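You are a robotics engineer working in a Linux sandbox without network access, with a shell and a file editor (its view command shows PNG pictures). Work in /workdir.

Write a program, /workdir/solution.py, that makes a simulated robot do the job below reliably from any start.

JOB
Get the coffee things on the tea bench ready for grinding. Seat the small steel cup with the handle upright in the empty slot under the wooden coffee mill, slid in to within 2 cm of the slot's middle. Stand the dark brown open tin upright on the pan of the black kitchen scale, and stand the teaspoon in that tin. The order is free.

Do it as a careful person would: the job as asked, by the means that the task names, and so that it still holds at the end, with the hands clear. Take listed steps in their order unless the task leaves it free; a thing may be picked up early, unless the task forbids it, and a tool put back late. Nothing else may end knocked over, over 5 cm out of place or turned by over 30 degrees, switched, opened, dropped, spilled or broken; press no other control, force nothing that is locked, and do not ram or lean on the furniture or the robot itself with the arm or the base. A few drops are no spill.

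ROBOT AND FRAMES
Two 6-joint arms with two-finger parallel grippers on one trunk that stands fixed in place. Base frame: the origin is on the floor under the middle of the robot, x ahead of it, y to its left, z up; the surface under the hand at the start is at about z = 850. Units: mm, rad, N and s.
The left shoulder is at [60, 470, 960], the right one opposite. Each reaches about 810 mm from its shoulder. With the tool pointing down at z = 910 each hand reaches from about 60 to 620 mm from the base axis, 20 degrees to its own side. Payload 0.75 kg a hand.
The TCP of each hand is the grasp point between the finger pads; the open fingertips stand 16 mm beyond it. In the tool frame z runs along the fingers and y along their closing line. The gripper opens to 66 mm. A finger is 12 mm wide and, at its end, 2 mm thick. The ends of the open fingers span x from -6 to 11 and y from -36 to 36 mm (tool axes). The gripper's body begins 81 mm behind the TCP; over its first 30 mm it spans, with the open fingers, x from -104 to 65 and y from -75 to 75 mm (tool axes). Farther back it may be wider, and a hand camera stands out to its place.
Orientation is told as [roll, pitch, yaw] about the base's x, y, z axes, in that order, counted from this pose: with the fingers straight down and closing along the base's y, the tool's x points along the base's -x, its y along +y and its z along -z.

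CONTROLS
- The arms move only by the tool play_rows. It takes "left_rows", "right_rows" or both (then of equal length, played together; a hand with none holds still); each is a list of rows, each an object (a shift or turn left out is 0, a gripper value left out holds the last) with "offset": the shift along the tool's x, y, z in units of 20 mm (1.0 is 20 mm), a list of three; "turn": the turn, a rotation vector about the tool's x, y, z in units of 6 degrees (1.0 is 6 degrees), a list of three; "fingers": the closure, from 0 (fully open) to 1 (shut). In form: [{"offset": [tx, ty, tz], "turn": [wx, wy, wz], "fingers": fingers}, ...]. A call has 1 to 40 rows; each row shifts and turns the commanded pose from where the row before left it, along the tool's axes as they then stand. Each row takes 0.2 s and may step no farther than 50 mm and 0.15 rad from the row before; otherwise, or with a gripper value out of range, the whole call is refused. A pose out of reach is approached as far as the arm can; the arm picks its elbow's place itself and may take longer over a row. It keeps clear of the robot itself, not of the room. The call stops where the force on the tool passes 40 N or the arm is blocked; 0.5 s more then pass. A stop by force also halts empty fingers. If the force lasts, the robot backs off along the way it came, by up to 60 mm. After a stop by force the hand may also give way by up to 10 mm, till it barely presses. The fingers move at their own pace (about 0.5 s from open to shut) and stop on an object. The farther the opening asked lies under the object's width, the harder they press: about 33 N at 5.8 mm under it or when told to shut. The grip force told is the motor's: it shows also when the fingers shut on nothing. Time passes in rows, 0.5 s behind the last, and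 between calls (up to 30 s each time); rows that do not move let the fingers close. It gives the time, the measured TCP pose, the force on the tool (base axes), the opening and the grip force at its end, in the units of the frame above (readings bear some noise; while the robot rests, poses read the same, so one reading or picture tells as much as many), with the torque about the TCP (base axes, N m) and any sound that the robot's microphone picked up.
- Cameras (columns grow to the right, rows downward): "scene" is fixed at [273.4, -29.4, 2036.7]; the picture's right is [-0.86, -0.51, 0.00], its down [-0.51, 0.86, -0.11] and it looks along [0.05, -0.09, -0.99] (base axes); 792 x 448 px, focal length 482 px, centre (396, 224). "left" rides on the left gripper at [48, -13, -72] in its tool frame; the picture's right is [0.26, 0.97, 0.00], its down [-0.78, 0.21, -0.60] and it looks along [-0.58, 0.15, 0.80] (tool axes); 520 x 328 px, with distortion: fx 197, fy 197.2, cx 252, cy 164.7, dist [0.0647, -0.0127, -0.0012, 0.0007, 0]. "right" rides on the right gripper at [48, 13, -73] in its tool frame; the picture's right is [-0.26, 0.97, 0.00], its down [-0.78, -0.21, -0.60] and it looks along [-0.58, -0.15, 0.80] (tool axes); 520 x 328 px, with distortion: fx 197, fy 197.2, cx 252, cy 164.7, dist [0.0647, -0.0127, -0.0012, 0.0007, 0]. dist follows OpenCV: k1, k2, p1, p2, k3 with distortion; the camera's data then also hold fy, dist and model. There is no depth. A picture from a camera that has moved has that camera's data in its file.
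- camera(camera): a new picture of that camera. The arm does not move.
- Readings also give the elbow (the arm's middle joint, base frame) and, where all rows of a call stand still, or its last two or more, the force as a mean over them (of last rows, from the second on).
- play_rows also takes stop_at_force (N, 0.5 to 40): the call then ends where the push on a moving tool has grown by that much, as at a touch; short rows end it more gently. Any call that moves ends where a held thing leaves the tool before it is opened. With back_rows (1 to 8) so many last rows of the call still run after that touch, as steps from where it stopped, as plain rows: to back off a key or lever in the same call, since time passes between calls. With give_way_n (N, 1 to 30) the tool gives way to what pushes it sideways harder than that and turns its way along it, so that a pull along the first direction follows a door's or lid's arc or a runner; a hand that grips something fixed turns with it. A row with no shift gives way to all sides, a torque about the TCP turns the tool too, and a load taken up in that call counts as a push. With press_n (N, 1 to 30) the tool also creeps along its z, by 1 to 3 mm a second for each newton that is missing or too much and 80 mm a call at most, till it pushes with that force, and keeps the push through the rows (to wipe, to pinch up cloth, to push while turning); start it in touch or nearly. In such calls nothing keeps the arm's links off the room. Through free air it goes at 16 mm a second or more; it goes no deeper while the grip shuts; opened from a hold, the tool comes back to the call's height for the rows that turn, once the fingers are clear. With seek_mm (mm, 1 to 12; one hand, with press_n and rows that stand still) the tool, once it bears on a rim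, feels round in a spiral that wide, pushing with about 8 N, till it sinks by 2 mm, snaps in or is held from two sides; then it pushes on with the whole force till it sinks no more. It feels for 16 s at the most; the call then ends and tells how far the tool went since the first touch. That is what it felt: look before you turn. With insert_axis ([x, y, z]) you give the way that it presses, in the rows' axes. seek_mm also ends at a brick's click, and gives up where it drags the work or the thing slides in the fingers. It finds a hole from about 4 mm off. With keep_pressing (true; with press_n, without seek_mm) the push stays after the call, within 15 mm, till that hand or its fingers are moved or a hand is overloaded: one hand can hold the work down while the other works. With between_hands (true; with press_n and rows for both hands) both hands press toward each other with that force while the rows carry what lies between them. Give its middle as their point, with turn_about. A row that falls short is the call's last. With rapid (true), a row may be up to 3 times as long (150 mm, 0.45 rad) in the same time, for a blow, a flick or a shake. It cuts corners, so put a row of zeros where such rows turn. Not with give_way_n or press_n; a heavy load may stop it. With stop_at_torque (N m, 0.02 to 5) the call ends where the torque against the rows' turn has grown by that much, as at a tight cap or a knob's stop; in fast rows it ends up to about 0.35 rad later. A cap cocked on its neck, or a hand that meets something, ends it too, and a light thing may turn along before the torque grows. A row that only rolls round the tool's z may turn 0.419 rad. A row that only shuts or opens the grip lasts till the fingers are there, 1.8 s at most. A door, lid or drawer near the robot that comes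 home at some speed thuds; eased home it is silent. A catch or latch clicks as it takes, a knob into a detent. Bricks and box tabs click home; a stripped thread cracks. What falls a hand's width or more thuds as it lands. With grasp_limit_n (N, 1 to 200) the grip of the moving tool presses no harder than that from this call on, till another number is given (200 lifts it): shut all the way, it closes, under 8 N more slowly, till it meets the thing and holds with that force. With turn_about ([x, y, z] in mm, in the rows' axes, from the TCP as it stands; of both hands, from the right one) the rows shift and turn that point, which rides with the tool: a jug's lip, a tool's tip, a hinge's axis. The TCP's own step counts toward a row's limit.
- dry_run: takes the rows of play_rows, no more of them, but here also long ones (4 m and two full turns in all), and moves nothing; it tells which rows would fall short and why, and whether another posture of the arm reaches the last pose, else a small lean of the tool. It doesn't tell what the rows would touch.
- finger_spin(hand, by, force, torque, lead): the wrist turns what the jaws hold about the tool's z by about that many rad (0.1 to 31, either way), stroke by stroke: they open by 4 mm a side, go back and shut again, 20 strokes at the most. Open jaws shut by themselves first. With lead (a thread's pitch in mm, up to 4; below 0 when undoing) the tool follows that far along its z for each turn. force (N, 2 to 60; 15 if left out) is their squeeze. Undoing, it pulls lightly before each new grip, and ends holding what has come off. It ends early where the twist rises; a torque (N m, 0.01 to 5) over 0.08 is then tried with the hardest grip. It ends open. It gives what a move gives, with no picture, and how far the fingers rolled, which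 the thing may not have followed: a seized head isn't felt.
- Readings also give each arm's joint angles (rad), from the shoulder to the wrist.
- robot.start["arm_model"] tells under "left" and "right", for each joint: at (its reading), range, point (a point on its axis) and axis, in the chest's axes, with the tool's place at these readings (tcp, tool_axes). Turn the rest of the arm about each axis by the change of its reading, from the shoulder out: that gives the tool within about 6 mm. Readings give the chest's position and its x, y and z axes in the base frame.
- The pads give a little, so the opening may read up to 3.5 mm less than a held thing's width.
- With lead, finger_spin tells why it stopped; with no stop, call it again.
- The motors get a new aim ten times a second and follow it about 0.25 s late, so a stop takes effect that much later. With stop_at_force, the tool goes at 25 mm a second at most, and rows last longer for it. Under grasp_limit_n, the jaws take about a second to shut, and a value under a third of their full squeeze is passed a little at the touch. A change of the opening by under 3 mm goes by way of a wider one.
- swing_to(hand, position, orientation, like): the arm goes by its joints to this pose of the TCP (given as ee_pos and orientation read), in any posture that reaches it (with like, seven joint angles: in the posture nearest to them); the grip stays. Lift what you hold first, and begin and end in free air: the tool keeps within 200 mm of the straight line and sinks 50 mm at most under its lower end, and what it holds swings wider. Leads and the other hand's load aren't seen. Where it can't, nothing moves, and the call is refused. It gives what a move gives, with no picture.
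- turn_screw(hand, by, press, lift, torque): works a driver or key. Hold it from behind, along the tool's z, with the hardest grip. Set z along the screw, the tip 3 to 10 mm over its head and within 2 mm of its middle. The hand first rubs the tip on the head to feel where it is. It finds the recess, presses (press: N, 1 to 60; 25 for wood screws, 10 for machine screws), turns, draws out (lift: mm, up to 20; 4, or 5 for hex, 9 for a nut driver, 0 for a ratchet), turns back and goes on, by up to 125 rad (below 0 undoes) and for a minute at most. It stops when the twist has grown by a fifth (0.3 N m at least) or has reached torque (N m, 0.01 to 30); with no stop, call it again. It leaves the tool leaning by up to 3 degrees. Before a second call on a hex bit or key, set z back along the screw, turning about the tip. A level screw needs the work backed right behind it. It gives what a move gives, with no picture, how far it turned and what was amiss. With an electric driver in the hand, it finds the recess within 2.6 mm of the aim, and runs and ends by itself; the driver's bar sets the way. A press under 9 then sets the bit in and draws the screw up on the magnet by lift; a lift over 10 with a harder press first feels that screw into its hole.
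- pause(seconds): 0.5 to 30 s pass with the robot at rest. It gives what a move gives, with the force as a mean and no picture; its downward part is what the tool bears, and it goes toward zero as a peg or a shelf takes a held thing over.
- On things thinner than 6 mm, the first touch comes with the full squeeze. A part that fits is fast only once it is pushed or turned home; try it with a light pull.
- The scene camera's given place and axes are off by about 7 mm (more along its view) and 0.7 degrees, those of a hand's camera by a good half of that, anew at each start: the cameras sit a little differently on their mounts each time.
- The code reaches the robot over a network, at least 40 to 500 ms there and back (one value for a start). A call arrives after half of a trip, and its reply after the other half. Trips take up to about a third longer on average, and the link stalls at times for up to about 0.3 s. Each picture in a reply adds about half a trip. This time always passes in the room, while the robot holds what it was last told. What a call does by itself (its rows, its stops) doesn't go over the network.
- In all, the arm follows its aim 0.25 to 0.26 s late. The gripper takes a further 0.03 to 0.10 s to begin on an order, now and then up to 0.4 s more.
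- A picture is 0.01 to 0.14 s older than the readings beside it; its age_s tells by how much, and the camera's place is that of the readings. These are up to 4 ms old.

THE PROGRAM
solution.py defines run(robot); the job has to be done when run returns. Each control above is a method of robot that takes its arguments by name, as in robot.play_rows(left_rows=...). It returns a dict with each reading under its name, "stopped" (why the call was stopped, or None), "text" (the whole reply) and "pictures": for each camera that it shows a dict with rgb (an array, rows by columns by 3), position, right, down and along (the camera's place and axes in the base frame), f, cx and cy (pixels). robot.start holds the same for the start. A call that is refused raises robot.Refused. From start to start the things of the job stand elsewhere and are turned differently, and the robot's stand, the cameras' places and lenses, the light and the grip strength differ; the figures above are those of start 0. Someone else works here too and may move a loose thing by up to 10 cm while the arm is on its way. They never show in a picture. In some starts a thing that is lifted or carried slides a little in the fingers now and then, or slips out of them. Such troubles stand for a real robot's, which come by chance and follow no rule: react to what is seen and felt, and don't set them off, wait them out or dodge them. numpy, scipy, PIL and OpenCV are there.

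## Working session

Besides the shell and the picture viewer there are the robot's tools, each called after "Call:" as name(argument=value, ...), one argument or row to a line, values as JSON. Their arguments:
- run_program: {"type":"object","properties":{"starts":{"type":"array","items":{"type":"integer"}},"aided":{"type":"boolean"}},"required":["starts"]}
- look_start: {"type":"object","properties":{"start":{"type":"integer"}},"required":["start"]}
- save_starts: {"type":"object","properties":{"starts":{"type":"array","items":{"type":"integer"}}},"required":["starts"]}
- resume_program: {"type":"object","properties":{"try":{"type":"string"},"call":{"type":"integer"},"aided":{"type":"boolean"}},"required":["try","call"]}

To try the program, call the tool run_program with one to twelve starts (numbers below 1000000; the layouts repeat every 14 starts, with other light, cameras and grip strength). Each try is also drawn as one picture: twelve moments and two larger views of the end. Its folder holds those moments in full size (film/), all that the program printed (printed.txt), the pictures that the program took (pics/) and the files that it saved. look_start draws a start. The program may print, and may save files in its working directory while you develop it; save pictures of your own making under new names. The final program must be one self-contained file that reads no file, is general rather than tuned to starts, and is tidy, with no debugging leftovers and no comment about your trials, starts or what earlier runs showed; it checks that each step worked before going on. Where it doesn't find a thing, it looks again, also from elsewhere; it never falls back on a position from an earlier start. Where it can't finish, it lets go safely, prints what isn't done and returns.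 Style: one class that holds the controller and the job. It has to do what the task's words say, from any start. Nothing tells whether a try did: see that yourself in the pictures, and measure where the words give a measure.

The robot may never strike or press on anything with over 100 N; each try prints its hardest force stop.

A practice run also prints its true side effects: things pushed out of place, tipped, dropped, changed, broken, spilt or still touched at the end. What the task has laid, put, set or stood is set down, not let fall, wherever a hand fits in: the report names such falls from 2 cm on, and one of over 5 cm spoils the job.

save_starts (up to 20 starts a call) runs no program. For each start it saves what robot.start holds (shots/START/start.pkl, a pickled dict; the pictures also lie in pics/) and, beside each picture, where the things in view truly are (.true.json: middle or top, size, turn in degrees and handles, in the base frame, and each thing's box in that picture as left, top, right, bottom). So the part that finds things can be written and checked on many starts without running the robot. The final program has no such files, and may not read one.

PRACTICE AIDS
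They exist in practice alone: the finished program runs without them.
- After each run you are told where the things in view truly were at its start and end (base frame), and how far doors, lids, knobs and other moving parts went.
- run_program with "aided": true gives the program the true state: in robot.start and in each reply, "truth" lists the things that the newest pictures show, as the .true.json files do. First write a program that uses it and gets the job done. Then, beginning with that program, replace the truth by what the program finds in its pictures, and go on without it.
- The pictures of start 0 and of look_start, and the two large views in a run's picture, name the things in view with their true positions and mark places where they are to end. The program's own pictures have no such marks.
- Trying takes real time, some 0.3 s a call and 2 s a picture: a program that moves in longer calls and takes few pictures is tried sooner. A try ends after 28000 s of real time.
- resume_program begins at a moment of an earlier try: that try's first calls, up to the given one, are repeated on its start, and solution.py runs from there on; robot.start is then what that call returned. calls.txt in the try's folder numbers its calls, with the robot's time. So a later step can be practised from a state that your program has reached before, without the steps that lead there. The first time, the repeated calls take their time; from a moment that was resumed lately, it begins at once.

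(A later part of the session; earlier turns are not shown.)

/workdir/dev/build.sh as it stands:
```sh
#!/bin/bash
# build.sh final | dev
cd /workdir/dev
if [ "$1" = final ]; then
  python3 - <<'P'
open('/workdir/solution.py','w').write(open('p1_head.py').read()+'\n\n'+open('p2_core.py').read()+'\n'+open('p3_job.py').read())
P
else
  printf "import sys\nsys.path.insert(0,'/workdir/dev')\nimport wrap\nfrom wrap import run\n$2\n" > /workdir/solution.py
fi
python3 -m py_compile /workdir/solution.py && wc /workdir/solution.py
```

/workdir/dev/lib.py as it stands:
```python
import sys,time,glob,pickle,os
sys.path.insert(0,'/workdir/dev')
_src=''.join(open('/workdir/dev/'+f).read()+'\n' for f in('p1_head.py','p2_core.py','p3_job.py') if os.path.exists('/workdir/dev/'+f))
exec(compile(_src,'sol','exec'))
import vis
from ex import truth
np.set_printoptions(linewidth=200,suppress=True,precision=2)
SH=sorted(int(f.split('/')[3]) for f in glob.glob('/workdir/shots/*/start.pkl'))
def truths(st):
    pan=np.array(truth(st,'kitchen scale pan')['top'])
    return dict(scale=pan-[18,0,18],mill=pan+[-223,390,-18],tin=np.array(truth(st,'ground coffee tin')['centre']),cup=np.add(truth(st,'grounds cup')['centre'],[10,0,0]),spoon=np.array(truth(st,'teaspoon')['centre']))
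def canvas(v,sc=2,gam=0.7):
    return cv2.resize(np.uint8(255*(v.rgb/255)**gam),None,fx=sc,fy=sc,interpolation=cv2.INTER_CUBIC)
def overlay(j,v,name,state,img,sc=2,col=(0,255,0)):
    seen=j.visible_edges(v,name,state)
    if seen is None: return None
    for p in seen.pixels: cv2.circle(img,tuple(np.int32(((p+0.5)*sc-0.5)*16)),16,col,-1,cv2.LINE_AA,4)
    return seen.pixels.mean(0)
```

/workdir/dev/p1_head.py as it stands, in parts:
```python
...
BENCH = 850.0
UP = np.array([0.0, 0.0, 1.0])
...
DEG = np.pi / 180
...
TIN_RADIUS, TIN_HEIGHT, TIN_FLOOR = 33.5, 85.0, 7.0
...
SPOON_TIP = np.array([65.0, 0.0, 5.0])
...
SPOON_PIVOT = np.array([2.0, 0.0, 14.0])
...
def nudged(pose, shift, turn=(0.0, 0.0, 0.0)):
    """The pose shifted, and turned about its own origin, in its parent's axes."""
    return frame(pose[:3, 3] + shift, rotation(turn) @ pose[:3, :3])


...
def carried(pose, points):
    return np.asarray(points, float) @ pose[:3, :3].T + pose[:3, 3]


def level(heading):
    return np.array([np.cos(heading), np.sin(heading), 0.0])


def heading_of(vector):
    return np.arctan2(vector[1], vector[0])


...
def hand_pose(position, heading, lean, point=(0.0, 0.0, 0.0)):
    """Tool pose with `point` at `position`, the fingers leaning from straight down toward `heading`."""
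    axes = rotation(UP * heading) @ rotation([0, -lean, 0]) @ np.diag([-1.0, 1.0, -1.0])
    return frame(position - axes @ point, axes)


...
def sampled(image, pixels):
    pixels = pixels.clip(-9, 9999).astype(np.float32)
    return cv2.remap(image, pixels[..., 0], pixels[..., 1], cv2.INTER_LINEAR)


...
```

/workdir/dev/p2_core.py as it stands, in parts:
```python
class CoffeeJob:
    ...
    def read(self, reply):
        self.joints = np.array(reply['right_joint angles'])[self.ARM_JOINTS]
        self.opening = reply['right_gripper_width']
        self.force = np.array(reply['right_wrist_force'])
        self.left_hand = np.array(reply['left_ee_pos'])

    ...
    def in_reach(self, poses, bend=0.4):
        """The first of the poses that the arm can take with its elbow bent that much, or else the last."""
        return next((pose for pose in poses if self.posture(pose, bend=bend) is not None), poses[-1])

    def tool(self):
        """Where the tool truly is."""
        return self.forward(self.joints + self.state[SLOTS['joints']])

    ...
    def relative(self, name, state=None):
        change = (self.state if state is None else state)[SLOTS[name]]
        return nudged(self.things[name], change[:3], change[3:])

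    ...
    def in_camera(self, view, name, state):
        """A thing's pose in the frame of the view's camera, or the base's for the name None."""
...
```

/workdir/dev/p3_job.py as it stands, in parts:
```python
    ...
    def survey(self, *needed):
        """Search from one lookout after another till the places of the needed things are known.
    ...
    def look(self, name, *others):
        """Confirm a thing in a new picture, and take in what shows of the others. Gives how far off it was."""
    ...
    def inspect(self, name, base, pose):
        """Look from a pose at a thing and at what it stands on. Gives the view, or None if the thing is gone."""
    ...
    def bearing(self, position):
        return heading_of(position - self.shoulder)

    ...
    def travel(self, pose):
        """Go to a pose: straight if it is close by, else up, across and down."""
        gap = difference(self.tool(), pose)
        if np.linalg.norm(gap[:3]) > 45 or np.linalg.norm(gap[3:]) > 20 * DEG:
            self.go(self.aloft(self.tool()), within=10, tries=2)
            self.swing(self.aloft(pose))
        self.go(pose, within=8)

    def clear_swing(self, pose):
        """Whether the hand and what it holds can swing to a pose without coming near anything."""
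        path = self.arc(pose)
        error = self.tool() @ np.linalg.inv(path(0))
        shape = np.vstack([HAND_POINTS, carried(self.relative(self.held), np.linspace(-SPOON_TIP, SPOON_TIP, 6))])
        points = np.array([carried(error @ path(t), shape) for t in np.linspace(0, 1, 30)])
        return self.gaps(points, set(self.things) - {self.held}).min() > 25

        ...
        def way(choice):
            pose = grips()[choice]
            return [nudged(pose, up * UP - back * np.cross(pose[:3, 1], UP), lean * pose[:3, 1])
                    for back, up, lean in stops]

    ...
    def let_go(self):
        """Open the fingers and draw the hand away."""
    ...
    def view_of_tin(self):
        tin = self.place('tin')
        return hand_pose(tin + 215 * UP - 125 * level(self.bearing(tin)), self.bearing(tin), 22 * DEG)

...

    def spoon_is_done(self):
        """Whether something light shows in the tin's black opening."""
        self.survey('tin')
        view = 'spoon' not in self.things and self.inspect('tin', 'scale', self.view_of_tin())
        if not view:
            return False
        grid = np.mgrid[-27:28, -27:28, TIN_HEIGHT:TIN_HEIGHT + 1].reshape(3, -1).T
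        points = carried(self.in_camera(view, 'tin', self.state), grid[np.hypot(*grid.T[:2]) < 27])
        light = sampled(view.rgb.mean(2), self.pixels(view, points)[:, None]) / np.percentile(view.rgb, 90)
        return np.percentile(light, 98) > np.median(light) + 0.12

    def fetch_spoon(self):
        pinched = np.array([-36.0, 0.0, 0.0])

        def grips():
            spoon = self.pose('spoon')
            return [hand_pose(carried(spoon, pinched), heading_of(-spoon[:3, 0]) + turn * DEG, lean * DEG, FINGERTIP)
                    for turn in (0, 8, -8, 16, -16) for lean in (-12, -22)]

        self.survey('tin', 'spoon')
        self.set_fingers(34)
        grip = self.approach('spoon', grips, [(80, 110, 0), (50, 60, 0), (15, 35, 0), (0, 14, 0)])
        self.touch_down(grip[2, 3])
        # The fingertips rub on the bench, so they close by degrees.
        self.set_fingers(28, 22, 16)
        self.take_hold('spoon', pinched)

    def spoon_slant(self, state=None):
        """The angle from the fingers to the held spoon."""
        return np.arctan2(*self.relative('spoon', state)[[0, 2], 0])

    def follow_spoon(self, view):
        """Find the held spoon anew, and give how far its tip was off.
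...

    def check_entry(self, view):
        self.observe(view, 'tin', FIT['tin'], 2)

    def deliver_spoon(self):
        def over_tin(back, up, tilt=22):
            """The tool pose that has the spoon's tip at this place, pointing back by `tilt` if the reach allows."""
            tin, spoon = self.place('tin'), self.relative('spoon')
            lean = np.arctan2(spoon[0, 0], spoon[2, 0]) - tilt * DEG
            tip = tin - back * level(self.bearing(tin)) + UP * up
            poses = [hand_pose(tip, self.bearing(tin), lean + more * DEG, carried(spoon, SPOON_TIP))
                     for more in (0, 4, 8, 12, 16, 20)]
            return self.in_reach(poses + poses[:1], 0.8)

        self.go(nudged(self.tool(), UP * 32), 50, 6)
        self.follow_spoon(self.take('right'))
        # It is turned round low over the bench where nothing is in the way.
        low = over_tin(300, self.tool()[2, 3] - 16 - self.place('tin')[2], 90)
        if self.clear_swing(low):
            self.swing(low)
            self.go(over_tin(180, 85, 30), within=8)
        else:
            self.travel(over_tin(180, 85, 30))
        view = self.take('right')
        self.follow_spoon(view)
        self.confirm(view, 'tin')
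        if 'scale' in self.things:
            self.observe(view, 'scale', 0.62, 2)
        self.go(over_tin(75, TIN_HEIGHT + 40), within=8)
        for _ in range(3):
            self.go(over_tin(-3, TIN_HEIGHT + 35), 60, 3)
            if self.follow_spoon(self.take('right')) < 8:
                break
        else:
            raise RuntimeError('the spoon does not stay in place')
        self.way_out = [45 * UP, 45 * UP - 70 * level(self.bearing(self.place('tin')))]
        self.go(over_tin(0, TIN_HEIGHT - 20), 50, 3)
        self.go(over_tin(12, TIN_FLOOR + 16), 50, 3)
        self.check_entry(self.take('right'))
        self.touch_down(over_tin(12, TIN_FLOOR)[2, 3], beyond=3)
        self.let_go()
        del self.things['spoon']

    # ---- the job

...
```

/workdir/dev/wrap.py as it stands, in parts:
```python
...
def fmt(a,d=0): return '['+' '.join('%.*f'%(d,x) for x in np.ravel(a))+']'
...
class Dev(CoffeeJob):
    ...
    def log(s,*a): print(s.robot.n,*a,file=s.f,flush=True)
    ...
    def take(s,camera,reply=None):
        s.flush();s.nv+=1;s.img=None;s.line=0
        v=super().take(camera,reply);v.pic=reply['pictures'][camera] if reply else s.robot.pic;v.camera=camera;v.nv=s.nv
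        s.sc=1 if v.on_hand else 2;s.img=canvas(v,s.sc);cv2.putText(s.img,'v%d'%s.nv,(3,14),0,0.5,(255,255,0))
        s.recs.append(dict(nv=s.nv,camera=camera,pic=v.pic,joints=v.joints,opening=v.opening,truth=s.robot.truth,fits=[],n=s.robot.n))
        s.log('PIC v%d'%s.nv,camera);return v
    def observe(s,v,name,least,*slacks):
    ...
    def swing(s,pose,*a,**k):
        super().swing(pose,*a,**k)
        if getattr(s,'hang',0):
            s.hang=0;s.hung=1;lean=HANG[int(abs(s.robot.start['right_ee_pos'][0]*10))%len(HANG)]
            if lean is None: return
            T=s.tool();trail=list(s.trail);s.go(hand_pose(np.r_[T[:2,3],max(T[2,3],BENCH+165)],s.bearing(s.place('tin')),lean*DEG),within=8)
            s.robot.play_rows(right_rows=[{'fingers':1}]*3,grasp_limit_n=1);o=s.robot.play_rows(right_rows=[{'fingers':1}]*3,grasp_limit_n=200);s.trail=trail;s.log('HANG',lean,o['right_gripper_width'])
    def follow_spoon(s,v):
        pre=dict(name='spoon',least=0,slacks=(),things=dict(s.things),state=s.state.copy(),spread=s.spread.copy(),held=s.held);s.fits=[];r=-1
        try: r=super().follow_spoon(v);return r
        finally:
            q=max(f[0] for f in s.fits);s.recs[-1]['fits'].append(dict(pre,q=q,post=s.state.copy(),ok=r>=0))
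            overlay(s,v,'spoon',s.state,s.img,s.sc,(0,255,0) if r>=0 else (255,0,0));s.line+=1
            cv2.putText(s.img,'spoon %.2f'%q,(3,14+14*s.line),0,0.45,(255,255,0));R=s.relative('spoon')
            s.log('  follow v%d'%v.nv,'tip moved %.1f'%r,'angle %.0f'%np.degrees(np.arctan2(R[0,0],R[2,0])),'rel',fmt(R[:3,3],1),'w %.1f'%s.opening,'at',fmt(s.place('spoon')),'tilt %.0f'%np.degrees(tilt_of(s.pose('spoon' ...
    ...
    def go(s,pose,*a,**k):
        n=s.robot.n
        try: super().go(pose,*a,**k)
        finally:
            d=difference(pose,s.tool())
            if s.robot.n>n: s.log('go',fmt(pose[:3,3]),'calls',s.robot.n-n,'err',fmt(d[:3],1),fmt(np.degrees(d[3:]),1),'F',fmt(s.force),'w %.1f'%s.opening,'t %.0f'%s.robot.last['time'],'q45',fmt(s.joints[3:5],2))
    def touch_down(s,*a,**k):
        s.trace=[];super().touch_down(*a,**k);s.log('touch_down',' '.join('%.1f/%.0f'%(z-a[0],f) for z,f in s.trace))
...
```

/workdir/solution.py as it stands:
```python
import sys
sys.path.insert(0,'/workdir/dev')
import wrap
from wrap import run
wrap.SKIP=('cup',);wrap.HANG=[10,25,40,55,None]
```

Call:
run_program(
  starts=[504,500,502,503,505,506],
  aided=true,
)

```text
start 504: the program ran to its end; ended at 160 s after 112 calls; force stops 0; side effects: none; picture: runs/048_start504/film.png
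truly, at the start (base frame, mm): grounds cup middle [406.0, -58.0, 878.0], turned -90.0 degrees; ground coffee tin middle [369.0, -245.0, 892.0], turned 55.0 degrees; kitchen scale pan top [633.0, -320.0, 868.0], turned -90.0 degrees; teaspoon middle [388.0, -334.0, 852.0], turned -16.0 degrees; coffee mill crank middle [410.0, 8.0, 1036.0], turned to -0.0 degrees (shut 0.0, open 360.0); kitchen scale tare button middle [529.0, -375.0, 869.0], slid to -0.0 (shut 0.0, open 2.0); guest cup middle [575.0, 470.0, 882.0], turned -90.0 degrees; tea cup middle [560.0, 310.0, 889.0], turned -90.0 degrees; guest cup middle [575.0, 610.0, 882.0], turned -90.0 degrees; kitchen scale middle [615.0, -320.0, 859.0], turned -90.0 degrees
truly, at the end (base frame, mm): grounds cup middle [406.0, -58.0, 878.0], turned -90.0 degrees; coffee mill cup bay top [405.0, 70.0, 862.0], turned -90.0 degrees; ground coffee tin middle [641.0, -321.0, 910.0], turned 30.0 degrees; teaspoon middle [654.0, -319.0, 925.0], turned -167.0 degrees; coffee mill crank middle [410.0, 8.0, 1036.0], turned to -0.0 degrees (shut 0.0, open 360.0); coffee mill middle [410.0, 70.0, 927.0], turned -90.0 degrees; guest cup middle [575.0, 470.0, 882.0], turned -90.0 degrees; bamboo whisk middle [560.0, 55.0, 903.0], turned -90.0 degrees; tea cup middle [560.0, 310.0, 889.0], turned -90.0 degrees; guest cup middle [575.0, 610.0, 882.0], turned -90.0 degrees
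truly, parts that move: coffee mill crank turns from 0 (shut) to 360 (open) degrees: -0 at the start, -0 to -0 on the way, -0 at the end; kitchen scale tare button slides from 0 (shut) to 2 (open) mm: -0 at the start, -0 to -0 on the way, -0 at the end; green tea button slides from 0 (shut) to 3 (open) mm: -0 at the start, -0 to -0 on the way, -0 at the end; tea chest top drawer slides from 0 (shut) to 416 (open) mm: 0 at the start, 0 to 0 on the way, 0 at the end; kettle switch turns from 0 (shut) to 14 (open) degrees: 0 at the start, 0 to 0 on the way, 0 at the end; kettle lid turns from 0 (shut) to 82 (open) degrees: -0 at the start, -0 to -0 on the way, -0 at the end
The coffee things are ready.

start 500: the program ran to its end; ended at 174 s after 131 calls; force stops 0; side effects: none; picture: runs/048_start500/film.png
truly, at the start (base frame, mm): grounds cup middle [319.0, -65.0, 878.0], turned -90.0 degrees; ground coffee tin middle [431.0, -283.0, 892.0], turned 74.0 degrees; kitchen scale pan top [633.0, -320.0, 868.0], turned -90.0 degrees; teaspoon middle [397.0, -197.0, 852.0], turned -173.0 degrees; guest cup middle [575.0, 470.0, 882.0], turned -90.0 degrees; tea cup middle [560.0, 310.0, 889.0], turned -90.0 degrees; guest cup middle [575.0, 610.0, 882.0], turned -90.0 degrees; kitchen scale tare button middle [529.0, -375.0, 869.0], slid to -0.0 (shut 0.0, open 2.0); serving tray middle [635.0, 540.0, 859.0], turned -90.0 degrees; coffee mill crank middle [410.0, 8.0, 1036.0], turned to -0.0 degrees (shut 0.0, open 360.0); wooden saucer middle [685.0, 470.0, 863.0], turned -90.0 degrees; tea cup middle [660.0, 310.0, 889.0], turned -90.0 degrees; kitchen scale middle [615.0, -320.0, 859.0], turned -90.0 degrees; wooden saucer middle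 [685.0, 610.0, 863.0], turned -90.0 degrees; matcha bowl middle [580.0, 170.0, 885.0], turned -90.0 degrees; table cloth middle [595.0, -104.0, 851.0], its own corners [[511.0, -19.0, 851.0], [515.0, -184.0, 852.0], [671.0, -185.0, 851.0], [667.0, -19.0, 853.0]], 100% lying open
truly, at the end (base frame, mm): grounds cup middle [319.0, -65.0, 878.0], turned -90.0 degrees; coffee mill cup bay top [405.0, 70.0, 862.0], turned -90.0 degrees; ground coffee tin middle [625.0, -322.0, 910.0], turned 64.0 degrees; teaspoon middle [643.0, -319.0, 928.0], turned -164.0 degrees; coffee mill crank middle [410.0, 8.0, 1036.0], turned to -0.0 degrees (shut 0.0, open 360.0); guest cup middle [575.0, 470.0, 882.0], turned -90.0 degrees; coffee mill middle [410.0, 70.0, 927.0], turned -90.0 degrees; tea cup middle [560.0, 310.0, 889.0], turned -90.0 degrees; guest cup middle [575.0, 610.0, 882.0], turned -90.0 degrees; serving tray middle [635.0, 540.0, 859.0], turned -90.0 degrees; wooden saucer middle [685.0, 470.0, 863.0], turned -90.0 degrees; tea cup middle [660.0, 310.0, 889.0], turned -90.0 degrees; wooden saucer middle [685.0, 610.0, 863.0], turned -90.0 degrees; bamboo whisk middle [560.0, 55.0, 903.0], turned -90.0 degrees; matcha bowl middle [580.0, 170.0, 885.0], turned -90.0 degrees
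truly, parts that move: kitchen scale tare button slides from 0 (shut) to 2 (open) mm: -0 at the start, -0 to -0 on the way, -0 at the end; coffee mill crank turns from 0 (shut) to 360 (open) degrees: -0 at the start, -0 to -0 on the way, -0 at the end; green tea button slides from 0 (shut) to 3 (open) mm: -0 at the start, -0 to -0 on the way, -0 at the end; kettle switch turns from 0 (shut) to 14 (open) degrees: 0 at the start, 0 to 0 on the way, 0 at the end; tea chest top drawer slides from 0 (shut) to 416 (open) mm: 0 at the start, 0 to 0 on the way, 0 at the end; kettle lid turns from 0 (shut) to 82 (open) degrees: -0 at the start, -0 to -0 on the way, -0 at the end
The coffee things are ready.

start 502: the program ran to its end; ended at 151 s after 117 calls; force stops 0; side effects: none; picture: runs/048_start502/film.png
truly, at the start (base frame, mm): grounds cup middle [448.0, -125.0, 878.0], turned -90.0 degrees; ground coffee tin middle [467.0, -269.0, 892.0], turned 177.0 degrees; kitchen scale pan top [683.0, -370.0, 868.0], turned -90.0 degrees; teaspoon middle [355.0, -284.0, 852.0], turned 130.0 degrees; coffee mill crank middle [460.0, -42.0, 1036.0], turned to -0.0 degrees (shut 0.0, open 360.0); kitchen scale tare button middle [579.0, -425.0, 869.0], slid to -0.0 (shut 0.0, open 2.0); coffee mill middle [460.0, 20.0, 927.0], turned -90.0 degrees; guest cup middle [625.0, 420.0, 882.0], turned -90.0 degrees; guest cup middle [625.0, 560.0, 882.0], turned -90.0 degrees
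truly, at the end (base frame, mm): grounds cup middle [448.0, -125.0, 878.0], turned -90.0 degrees; coffee mill cup bay top [455.0, 20.0, 862.0], turned -90.0 degrees; ground coffee tin middle [682.0, -371.0, 910.0], turned 161.0 degrees; teaspoon middle [697.0, -370.0, 926.0], turned -170.0 degrees; coffee mill crank middle [460.0, -42.0, 1036.0], turned to -0.0 degrees (shut 0.0, open 360.0); coffee mill middle [460.0, 20.0, 927.0], turned -90.0 degrees; guest cup middle [625.0, 420.0, 882.0], turned -90.0 degrees; bamboo whisk middle [610.0, 5.0, 903.0], turned -90.0 degrees; guest cup middle [625.0, 560.0, 882.0], turned -90.0 degrees
truly, parts that move: coffee mill crank turns from 0 (shut) to 360 (open) degrees: -0 at the start, -0 to -0 on the way, -0 at the end; kitchen scale tare button slides from 0 (shut) to 2 (open) mm: -0 at the start, -0 to -0 on the way, -0 at the end; green tea button slides from 0 (shut) to 3 (open) mm: -0 at the start, -0 to -0 on the way, -0 at the end; kettle switch turns from 0 (shut) to 14 (open) degrees: 0 at the start, 0 to 0 on the way, 0 at the end; kettle lid turns from 0 (shut) to 82 (open) degrees: -0 at the start, -0 to -0 on the way, -0 at the end
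The coffee things are ready.

start 503: the program ran to its end; ended at 159 s after 115 calls; force stops 0; side effects: none; picture: runs/048_start503/film.png
truly, at the start (base frame, mm): grounds cup middle [378.0, -89.0, 878.0], turned -90.0 degrees; ground coffee tin middle [491.0, -242.0, 892.0], turned -160.0 degrees; kitchen scale pan top [683.0, -320.0, 868.0], turned -90.0 degrees; teaspoon middle [475.0, -414.0, 852.0], turned -18.0 degrees; guest cup middle [625.0, 470.0, 882.0], turned -90.0 degrees; kitchen scale tare button middle [579.0, -375.0, 869.0], slid to -0.0 (shut 0.0, open 2.0); tea cup middle [610.0, 310.0, 889.0], turned -90.0 degrees; guest cup middle [625.0, 610.0, 882.0], turned -90.0 degrees; coffee mill crank middle [460.0, 8.0, 1036.0], turned to -0.0 degrees (shut 0.0, open 360.0); serving tray middle [685.0, 540.0, 859.0], turned -90.0 degrees; kitchen scale middle [665.0, -320.0, 859.0], turned -90.0 degrees; tea cup middle [710.0, 310.0, 889.0], turned -90.0 degrees; wooden saucer middle [735.0, 470.0, 863.0], turned -90.0 degrees; wooden saucer middle [735.0, 610.0, 863.0], turned -90.0 degrees; matcha bowl middle [630.0, 170.0, 885.0], turned -90.0 degrees
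truly, at the end (base frame, mm): grounds cup middle [378.0, -89.0, 878.0], turned -90.0 degrees; coffee mill cup bay top [455.0, 70.0, 862.0], turned -90.0 degrees; ground coffee tin middle [688.0, -321.0, 910.0], turned 180.0 degrees; teaspoon middle [704.0, -320.0, 926.0], turned -164.0 degrees; coffee mill crank middle [460.0, 8.0, 1036.0], turned to -0.0 degrees (shut 0.0, open 360.0); guest cup middle [625.0, 470.0, 882.0], turned -90.0 degrees; coffee mill middle [460.0, 70.0, 927.0], turned -90.0 degrees; tea cup middle [610.0, 310.0, 889.0], turned -90.0 degrees; guest cup middle [625.0, 610.0, 882.0], turned -90.0 degrees; serving tray middle [685.0, 540.0, 859.0], turned -90.0 degrees; tea cup middle [710.0, 310.0, 889.0], turned -90.0 degrees; wooden saucer middle [735.0, 470.0, 863.0], turned -90.0 degrees; wooden saucer middle [735.0, 610.0, 863.0], turned -90.0 degrees; matcha bowl middle [630.0, 170.0, 885.0], turned -90.0 degrees; bamboo whisk middle [610.0, 55.0, 903.0], turned -90.0 degrees
truly, parts that move: kitchen scale tare button slides from 0 (shut) to 2 (open) mm: -0 at the start, -0 to -0 on the way, -0 at the end; coffee mill crank turns from 0 (shut) to 360 (open) degrees: -0 at the start, -0 to -0 on the way, -0 at the end; green tea button slides from 0 (shut) to 3 (open) mm: -0 at the start, -0 to -0 on the way, -0 at the end; kettle switch turns from 0 (shut) to 14 (open) degrees: 0 at the start, 0 to 0 on the way, 0 at the end; tea chest top drawer slides from 0 (shut) to 416 (open) mm: 0 at the start, 0 to 0 on the way, 0 at the end; kettle lid turns from 0 (shut) to 82 (open) degrees: -0 at the start, -0 to -0 on the way, -0 at the end
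The coffee things are ready.

start 505: the program ran to its end; ended at 176 s after 130 calls; force stops 0; side effects: none; picture: runs/048_start505/film.png
truly, at the start (base frame, mm): grounds cup middle [419.0, -81.0, 878.0], turned -90.0 degrees; ground coffee tin middle [376.0, -248.0, 892.0], turned 108.0 degrees; kitchen scale pan top [683.0, -320.0, 868.0], turned -90.0 degrees; teaspoon middle [352.0, -389.0, 852.0], turned -18.0 degrees; guest cup middle [625.0, 470.0, 882.0], turned -90.0 degrees; coffee mill crank middle [460.0, 8.0, 1036.0], turned to -0.0 degrees (shut 0.0, open 360.0); guest cup middle [625.0, 610.0, 882.0], turned -90.0 degrees; kitchen scale tare button middle [579.0, -375.0, 869.0], slid to -0.0 (shut 0.0, open 2.0); serving tray middle [685.0, 540.0, 859.0], turned -90.0 degrees; wooden saucer middle [735.0, 470.0, 863.0], turned -90.0 degrees; coffee mill middle [460.0, 70.0, 927.0], turned -90.0 degrees; wooden saucer middle [735.0, 610.0, 863.0], turned -90.0 degrees; matcha bowl middle [630.0, 170.0, 885.0], turned -90.0 degrees
truly, at the end (base frame, mm): grounds cup middle [419.0, -81.0, 878.0], turned -90.0 degrees; coffee mill cup bay top [455.0, 70.0, 862.0], turned -90.0 degrees; ground coffee tin middle [687.0, -317.0, 910.0], turned 84.0 degrees; teaspoon middle [709.0, -314.0, 931.0], turned -160.0 degrees; coffee mill crank middle [460.0, 8.0, 1036.0], turned to -0.0 degrees (shut 0.0, open 360.0); guest cup middle [625.0, 470.0, 882.0], turned -90.0 degrees; coffee mill middle [460.0, 70.0, 927.0], turned -90.0 degrees; guest cup middle [625.0, 610.0, 882.0], turned -90.0 degrees; serving tray middle [685.0, 540.0, 859.0], turned -90.0 degrees; tea cup middle [710.0, 310.0, 889.0], turned -90.0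 degrees; wooden saucer middle [735.0, 470.0, 863.0], turned -90.0 degrees; wooden saucer middle [735.0, 610.0, 863.0], turned -90.0 degrees; matcha bowl middle [630.0, 170.0, 885.0], turned -90.0 degrees
truly, parts that move: coffee mill crank turns from 0 (shut) to 360 (open) degrees: -0 at the start, -0 to -0 on the way, -0 at the end; kitchen scale tare button slides from 0 (shut) to 2 (open) mm: -0 at the start, -0 to -0 on the way, -0 at the end; kettle switch turns from 0 (shut) to 14 (open) degrees: 0 at the start, 0 to 0 on the way, 0 at the end; kettle lid turns from 0 (shut) to 82 (open) degrees: -0 at the start, -0 to -0 on the way, -0 at the end
The coffee things are ready.

start 506: the program ran to its end; ended at 159 s after 123 calls; force stops 0; side effects: none; picture: runs/048_start506/film.png
truly, at the start (base frame, mm): grounds cup middle [440.0, -207.0, 878.0], turned -90.0 degrees; ground coffee tin middle [435.0, -358.0, 892.0], turned 15.0 degrees; kitchen scale pan top [633.0, -320.0, 868.0], turned -90.0 degrees; teaspoon middle [336.0, -384.0, 852.0], turned 81.0 degrees; guest cup middle [575.0, 470.0, 882.0], turned -90.0 degrees; tea cup middle [560.0, 310.0, 889.0], turned -90.0 degrees; guest cup middle [575.0, 610.0, 882.0], turned -90.0 degrees; kitchen scale tare button middle [529.0, -375.0, 869.0], slid to -0.0 (shut 0.0, open 2.0); serving tray middle [635.0, 540.0, 859.0], turned -90.0 degrees; wooden saucer middle [685.0, 470.0, 863.0], turned -90.0 degrees; tea cup middle [660.0, 310.0, 889.0], turned -90.0 degrees; wooden saucer middle [685.0, 610.0, 863.0], turned -90.0 degrees; kitchen scale middle [615.0, -320.0, 859.0], turned -90.0 degrees; matcha bowl middle [580.0, 170.0, 885.0], turned -90.0 degrees
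truly, at the end (base frame, mm): grounds cup middle [440.0, -207.0, 878.0], turned -90.0 degrees; coffee mill cup bay top [405.0, 70.0, 862.0], turned -90.0 degrees; ground coffee tin middle [630.0, -322.0, 910.0], turned 17.0 degrees; teaspoon middle [644.0, -322.0, 925.0], turned -164.0 degrees; coffee mill crank middle [410.0, 8.0, 1036.0], turned to -0.0 degrees (shut 0.0, open 360.0); guest cup middle [575.0, 470.0, 882.0], turned -90.0 degrees; coffee mill middle [410.0, 70.0, 927.0], turned -90.0 degrees; tea cup middle [560.0, 310.0, 889.0], turned -90.0 degrees; guest cup middle [575.0, 610.0, 882.0], turned -90.0 degrees; serving tray middle [635.0, 540.0, 859.0], turned -90.0 degrees; wooden saucer middle [685.0, 470.0, 863.0], turned -90.0 degrees; tea cup middle [660.0, 310.0, 889.0], turned -90.0 degrees; bamboo whisk middle [560.0, 55.0, 903.0], turned -90.0 degrees; wooden saucer middle [685.0, 610.0, 863.0], turned -90.0 degrees; matcha bowl middle [580.0, 170.0, 885.0], turned -90.0 degrees
truly, parts that move: kitchen scale tare button slides from 0 (shut) to 2 (open) mm: -0 at the start, -0 to -0 on the way, -0 at the end; coffee mill crank turns from 0 (shut) to 360 (open) degrees: -0 at the start, -0 to -0 on the way, -0 at the end; kettle switch turns from 0 (shut) to 14 (open) degrees: 0 at the start, 0 to 0 on the way, 0 at the end; kettle lid turns from 0 (shut) to 82 (open) degrees: -0 at the start, -0 to -0 on the way, -0 at the end
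The coffee things are ready.
```

```bash
cd /workdir; for d in runs/048_*; do echo $d; sed -n '/deliver_spoon/,/let_go/p' $d/dev.txt | grep -v PIC | grep -E "follow|HANG|see tin|touch" | cut -c1-190; done; grep -h -A14 HANG runs/048_start504/dev.txt | grep " go " | cut -c1-150; python3 - <<'E'
import cv2,numpy as np,glob,re
ims=[]
for d in sorted(glob.glob('runs/048_*')):
    v=[int(x) for x in re.findall(r'follow v(\d+)',open(d+'/dev.txt').read())]
    row=[cv2.imread(d+'/v%03d.jpg'%i)[:230,130:370] for i in (v[1],v[-1],v[-1]+1)]
    for r in row: cv2.putText(r,d[-3:],(2,225),0,0.5,(0,255,255))
    ims+=row
g=np.vstack([np.hstack(ims[i:i+6]) for i in range(0,len(ims),6)])
cv2.imwrite('/tmp/a.png',cv2.resize(g,None,fx=1.2,fy=1.2,interpolation=cv2.INTER_CUBIC))
E
```

```text
runs/048_start500
89   follow v17 tip moved 5.8 angle 77 rel [31.7 0.8 18.5] w 8.2 at [413 -213 878] tilt 1 [0.66 0.58 0.59 0.64 0.65] true [(-173.0, 3)]
93 HANG 10 8.2
95   follow v18 tip moved 3.6 angle 75 rel [30.3 0.8 19.8] w 8.2 at [499 -375 1008] tilt 62 [0.72 0.68 0.55 0.57 0.54] true [(-165.0, 60)]
95   see tin  q 0.79 OK slack 2.5 moved 8.3 at [634 -346 868] hd -13 tilt 0.1 dq [-1.3 1.0 -0.3 -3.3 -0.9 2.9] [0.79]
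101   follow v19 tip moved 0.1 angle 75 rel [30.4 0.8 19.8] w 8.2 at [668 -340 1043] tilt 68 [0.79 0.56 0.57 0.60 0.54] true [(-164.0, 65)]
105   see tin  q 0.81 OK slack 2 moved 5.8 at [633 -346 868] hd -13 tilt 0.1 dq [-1.5 0.9 -0.9 -3.6 -0.4 2.3] [0.81]
115 touch_down 14.4/6 10.8/6 4.9/5 4.9/7 3.8/8 4.1/4 3.7/7 3.0/8 3.7/9 3.0/6
runs/048_start502
73   follow v15 tip moved 6.1 angle 76 rel [31.9 -0.6 26.8] w 8.2 at [353 -295 880] tilt 2 [0.72 0.56 0.58 0.65 0.68] true [(130.0, 3)]
79 HANG 10 8.2
81   follow v16 tip moved 5.3 angle 73 rel [29.7 -0.2 28.1] w 7.9 at [543 -406 1010] tilt 63 [0.73 0.50 0.49 0.62 0.72] true [(-173.0, 59)]
81   see tin  q 0.75 OK slack 2.5 moved 7.5 at [680 -388 868] hd -18 tilt 0.1 dq [-0.6 0.1 0.8 -2.6 0.8 1.6] [0.75]
85   follow v17 tip moved 2.1 angle 72 rel [28.9 -0.3 28.8] w 7.9 at [715 -385 1045] tilt 69 [0.76 0.58 0.58 0.59 0.59] true [(-171.0, 65)]
92   see tin  q 0.77 OK slack 2 moved 4.6 at [679 -388 868] hd -18 tilt 0.1 dq [-0.8 -0.0 0.6 -2.8 0.9 1.0] [0.77]
98 touch_down 16.3/1 15.0/1 12.1/3 12.4/3 11.5/4 10.1/-2
runs/048_start503
73   follow v15 tip moved 1.7 angle 77 rel [31.5 -0.9 27.4] w 8.4 at [477 -421 881] tilt 1 [0.72 0.56 0.54 0.48 0.75] true [(-17.0, 3)]
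79 HANG 40 8.1
82   follow v16 tip moved 2.4 angle 75 rel [31.5 -0.5 27.7] w 8.1 at [557 -365 1006] tilt 62 [0.74 0.70 0.46 0.59 0.73] true [(-166.0, 58)]
82   see tin  q 0.85 OK slack 2.5 moved 10.9 at [693 -336 868] hd -15 tilt 0.2 dq [-1.7 0.4 0.3 0.8 -0.6 3.2] [0.85]
85   follow v17 tip moved 0.9 angle 75 rel [31.3 -0.5 27.9] w 8.1 at [727 -332 1048] tilt 68 [0.66 0.50 0.50 0.58 0.55] true [(-166.0, 65)]
90   see tin  q 0.80 OK slack 2 moved 4.5 at [692 -337 868] hd -15 tilt 0.1 dq [-1.8 0.2 0.0 0.4 -0.5 2.7] [0.80]
96 touch_down 18.1/2 16.7/1 13.6/1 13.6/3 12.0/4 11.1/-1
runs/048_start504
73   follow v15 tip moved 1.8 angle 77 rel [32.7 -0.6 27.0] w 8.3 at [382 -331 882] tilt 1 [0.75 0.51 0.48 0.46 0.66] true [(-16.0, 3)]
77   follow v16 tip moved 1.7 angle 76 rel [32.5 -0.5 27.5] w 8.2 at [501 -357 1007] tilt 61 [0.78 0.56 0.49 0.50 0.50] true [(-167.0, 57)]
77   see tin  q 0.84 OK slack 2.5 moved 7.8 at [636 -322 868] hd -22 tilt 0.2 dq [-0.7 -0.8 1.7 1.7 -1.0 -1.3] [0.84]
81   follow v17 tip moved 1.2 angle 76 rel [33.6 -0.3 27.2] w 8.2 at [670 -318 1046] tilt 68 [0.75 0.54 0.54 0.56 0.56] true [(-165.0, 64)]
85   see tin  q 0.78 OK slack 2 moved 1.4 at [637 -323 868] hd -22 tilt 0.2 dq [-0.7 -0.8 1.6 1.4 -1.0 -1.7] [0.78]
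94 touch_down 10.7/6 5.6/6 4.9/6 2.4/5 1.5/6 0.2/6 -1.6/7 -3.0/6 -3.9/5
runs/048_start505
78   follow v15 tip moved 6.0 angle 76 rel [29.4 0.7 17.8] w 8.2 at [350 -397 880] tilt 2 [0.67 0.57 0.51 0.38 0.63] true [(-18.0, 3)]
84 HANG 10 8.2
86   follow v16 tip moved 4.5 angle 74 rel [27.0 1.1 18.5] w 8.2 at [565 -356 1012] tilt 62 [0.53 0.51 0.49 0.49 0.68] true [(-167.0, 70)]
86   see tin  q 0.78 OK slack 2.5 moved 14.5 at [702 -328 868] hd -18 tilt 0.1 dq [-2.0 -0.3 1.4 2.6 -5.6 3.5] [0.78]
91   follow v17 tip moved 3.7 angle 72 rel [26.4 1.3 19.9] w 8.2 at [733 -324 1046] tilt 74 [0.68 0.55 0.54 0.53 0.55] true [(-163.0, 78)]
98   see tin  q 0.80 OK slack 2 moved 1.6 at [698 -329 868] hd -18 tilt 0.1 dq [-2.1 -0.7 1.4 2.4 -4.6 3.3] [0.80]
110 touch_down 12.5/-2 13.6/0 9.9/0 7.4/1 7.0/2 6.7/2 7.3/3 6.8/4 7.0/5 6.3/6 5.6/6 6.9/2
runs/048_start506
78   follow v15 tip moved 3.3 angle 76 rel [34.4 0.1 25.7] w 8.2 at [347 -390 878] tilt 1 [0.80 0.48 0.36 0.42 0.72] true [(80.0, 2)]
84 HANG 40 8.2
87   follow v16 tip moved 0.3 angle 76 rel [34.4 -0.0 25.5] w 8.2 at [511 -361 1009] tilt 60 [0.77 0.60 0.47 0.45 0.45] true [(-168.0, 57)]
87   see tin  q 0.80 OK slack 2.5 moved 6.0 at [646 -326 868] hd -2 tilt 0.1 dq [0.0 1.1 -0.7 -1.2 -2.8 0.3] [0.80]
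90   follow v17 tip moved 1.1 angle 76 rel [33.9 -0.0 25.8] w 8.2 at [681 -318 1048] tilt 69 [0.78 0.59 0.51 0.60 0.53] true [(-165.0, 65)]
94   see tin  q 0.81 OK slack 2 moved 5.9 at [645 -327 868] hd -2 tilt 0.1 dq [-0.2 1.0 -1.1 -1.4 -2.7 -0.2] [0.81]
105 touch_down 14.7/6 9.3/7 5.6/6 3.5/7 1.4/6 -0.1/7 -1.3/6 -2.5/7 -2.2/7 -3.5/7 -3.2/5
```

View /tmp/a.png

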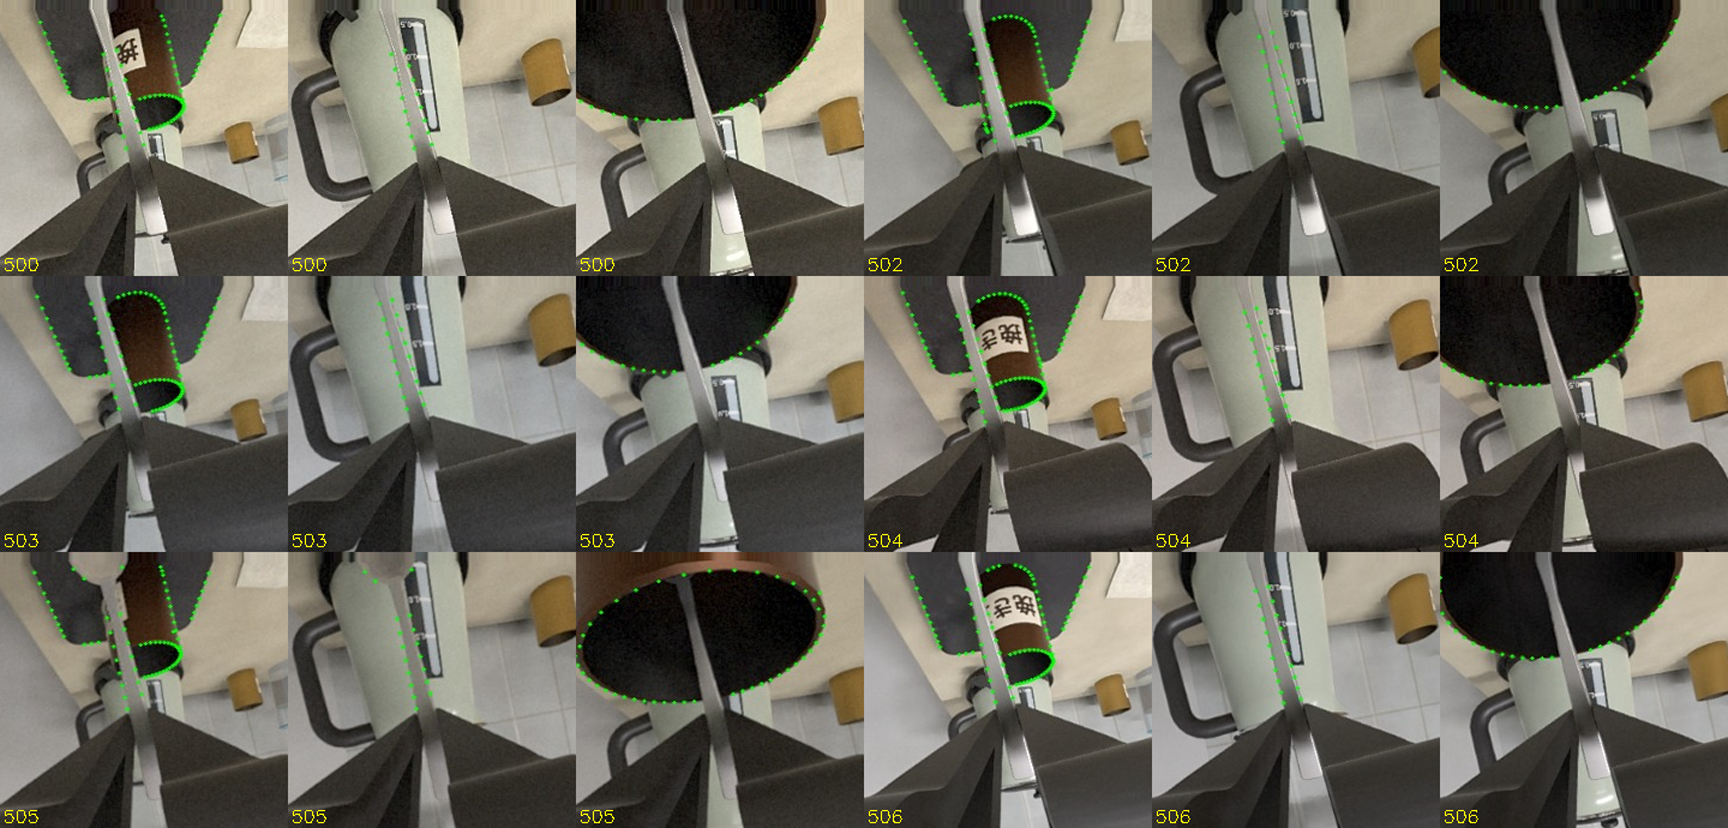

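```bash
cd /workdir/dev; export OMP_NUM_THREADS=1 OPENBLAS_NUM_THREADS=1; python3 - <<'E'
s=open('p3_job.py').read()
a=s.index("    def spoon_is_done(self):");b=s.index("    def fetch_spoon(self):")
s=s[:a]+'''    def spoon_shows(self, view):
        """Whether something light shows in the tin's black opening."""
        grid = np.mgrid[-27:28, -27:28, TIN_HEIGHT:TIN_HEIGHT + 1].reshape(3, -1).T
        points = carried(self.in_camera(view, 'tin', self.state), grid[np.hypot(*grid.T[:2]) < 27])
        pixels = self.pixels(view, points)[:, None]
        light = sampled(view.rgb.mean(2), pixels)[sampled(view.inside, pixels) > 0] / np.percentile(view.rgb, 90)
        return len(light) > 0 and np.percentile(light, 98) > np.median(light) + 0.12

    def spoon_is_done(self):
        self.survey('tin')
        view = 'spoon' not in self.things and self.inspect('tin', 'scale', self.view_of_tin())
        return view and self.spoon_shows(view)

'''+s[b:]
a=s.index("    def check_entry(self, view):");b=s.index("    # ---- the job")
s=s[:a]+'''    def deliver_spoon(self):
        def over_tin(back, up, tilt=22):
            """The tool pose that has the spoon's tip at this place, pointing back by `tilt` if the reach allows.

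            Below the rim the tip moves aside, so that the slanting handle stays clear of it.
            """
            tin, tip = self.place('tin'), carried(self.relative('spoon'), SPOON_TIP)
            heading, aside = self.bearing(tin), 0.42 * max(0, TIN_HEIGHT - up)
            poses = [hand_pose(tin + UP * up - (back + aside * np.sin(angle)) * level(heading), heading,
                               self.spoon_slant() - angle, tip) for angle in np.radians(tilt - np.arange(0, 60, 4))]
            return self.in_reach(poses + poses[:1], 0.8)

        self.go(nudged(self.tool(), UP * 32), 50, 6)
        self.follow_spoon(self.take('right'))
        # It is turned round low over the bench where nothing is in the way.
        low = over_tin(300, self.tool()[2, 3] - 16 - self.place('tin')[2], 90)
        if self.clear_swing(low):
            self.swing(low)
            self.go(over_tin(180, 85, 30), within=8)
        else:
            self.travel(over_tin(180, 85, 30))
        self.follow_spoon(self.take('right'))
        self.look('tin', 'scale')
        self.go(over_tin(75, TIN_HEIGHT + 40), within=8)
        for _ in range(3):
            self.go(over_tin(-3, TIN_HEIGHT + 35), 60, 3)
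            if self.follow_spoon(self.take('right')) < 10:
                break
        else:
            raise RuntimeError('the spoon does not stay in place')
        self.way_out = [45 * UP, 45 * UP - 70 * level(self.bearing(self.place('tin')))]
        self.go(over_tin(-3, TIN_HEIGHT - 20), 50, 3)
        self.go(over_tin(0, TIN_FLOOR + 16), 50, 3)
        view = self.take('right')
        self.observe(view, 'tin', 0.62, 2)
        if not self.spoon_shows(view):
            raise RuntimeError('it has missed the tin')
        self.touch_down(over_tin(0, TIN_FLOOR)[2, 3], beyond=3)
        self.let_go()
        del self.things['spoon']

'''+s[b:]
open('p3_job.py','w').write(s)
s=open('wrap.py').read()
a=s.index("            T=s.tool();trail=list(s.trail)");b=s.index("    def follow_spoon(s,v):")
s=s[:a]+'''            if lean=='miss': s.miss=1;return
            T=s.tool();trail=list(s.trail);h=s.bearing(s.place('tin'));tip=carried(s.relative('spoon'),SPOON_TIP);spot=np.r_[T[:2,3]-20*level(h)[:2],BENCH]
            s.go(nudged(T,UP*120),within=8);s.go(hand_pose(spot+30*UP,h,72*DEG,tip),within=8);s.go(hand_pose(spot+10*UP,h,72*DEG,tip),50,4)
            s.touch_down(hand_pose(spot,h,72*DEG,tip)[2,3]);piv=carried(s.tool(),SPOON_PIVOT)-5*UP
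            for l in np.arange(66,lean-1,-6):
                s.go(hand_pose(piv,h,l*DEG,SPOON_PIVOT),40,2,tries=2);piv[2]+=np.clip((s.force[2]-8)*0.3,-2,2)
            s.go(nudged(s.tool(),UP*50),50,8);s.trail=trail;s.log('HANG',lean,s.opening)
    def place(s,name):
        p=super().place(name)
        return p+42*level(heading_of(p-s.shoulder)) if name=='tin' and getattr(s,'miss',0) else p
    def spoon_shows(s,v):
        s.miss=0;r=super().spoon_shows(v)
        g=np.mgrid[-27:28,-27:28,TIN_HEIGHT:TIN_HEIGHT+1].reshape(3,-1).T;px=s.pixels(v,carried(s.in_camera(v,'tin',s.state),g[np.hypot(*g.T[:2])<27]))[:,None]
        l=sampled(v.rgb.mean(2),px)[sampled(v.inside,px)>0]/np.percentile(v.rgb,90);s.log('  shows v%d'%v.nv,r,len(l),fmt(np.percentile(l,[50,98]),2) if len(l) else '');return r
'''+s[b:]
s=s.replace("lean=HANG[int(abs(s.robot.start['right_ee_pos'][0]*10))%len(HANG)]","lean=HANG[int(open('/workdir/dev/count').read())%len(HANG)];n=int(open('/workdir/dev/count').read());open('/workdir/dev/count','w').write(str(n+1))")
open('wrap.py','w').write(s)
E
echo 0 > count; chmod 666 count; ./build.sh dev "wrap.SKIP=('cup',);wrap.HANG=[6,'miss',18,36]"
```

```text
  5  10 124 /workdir/solution.py
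```

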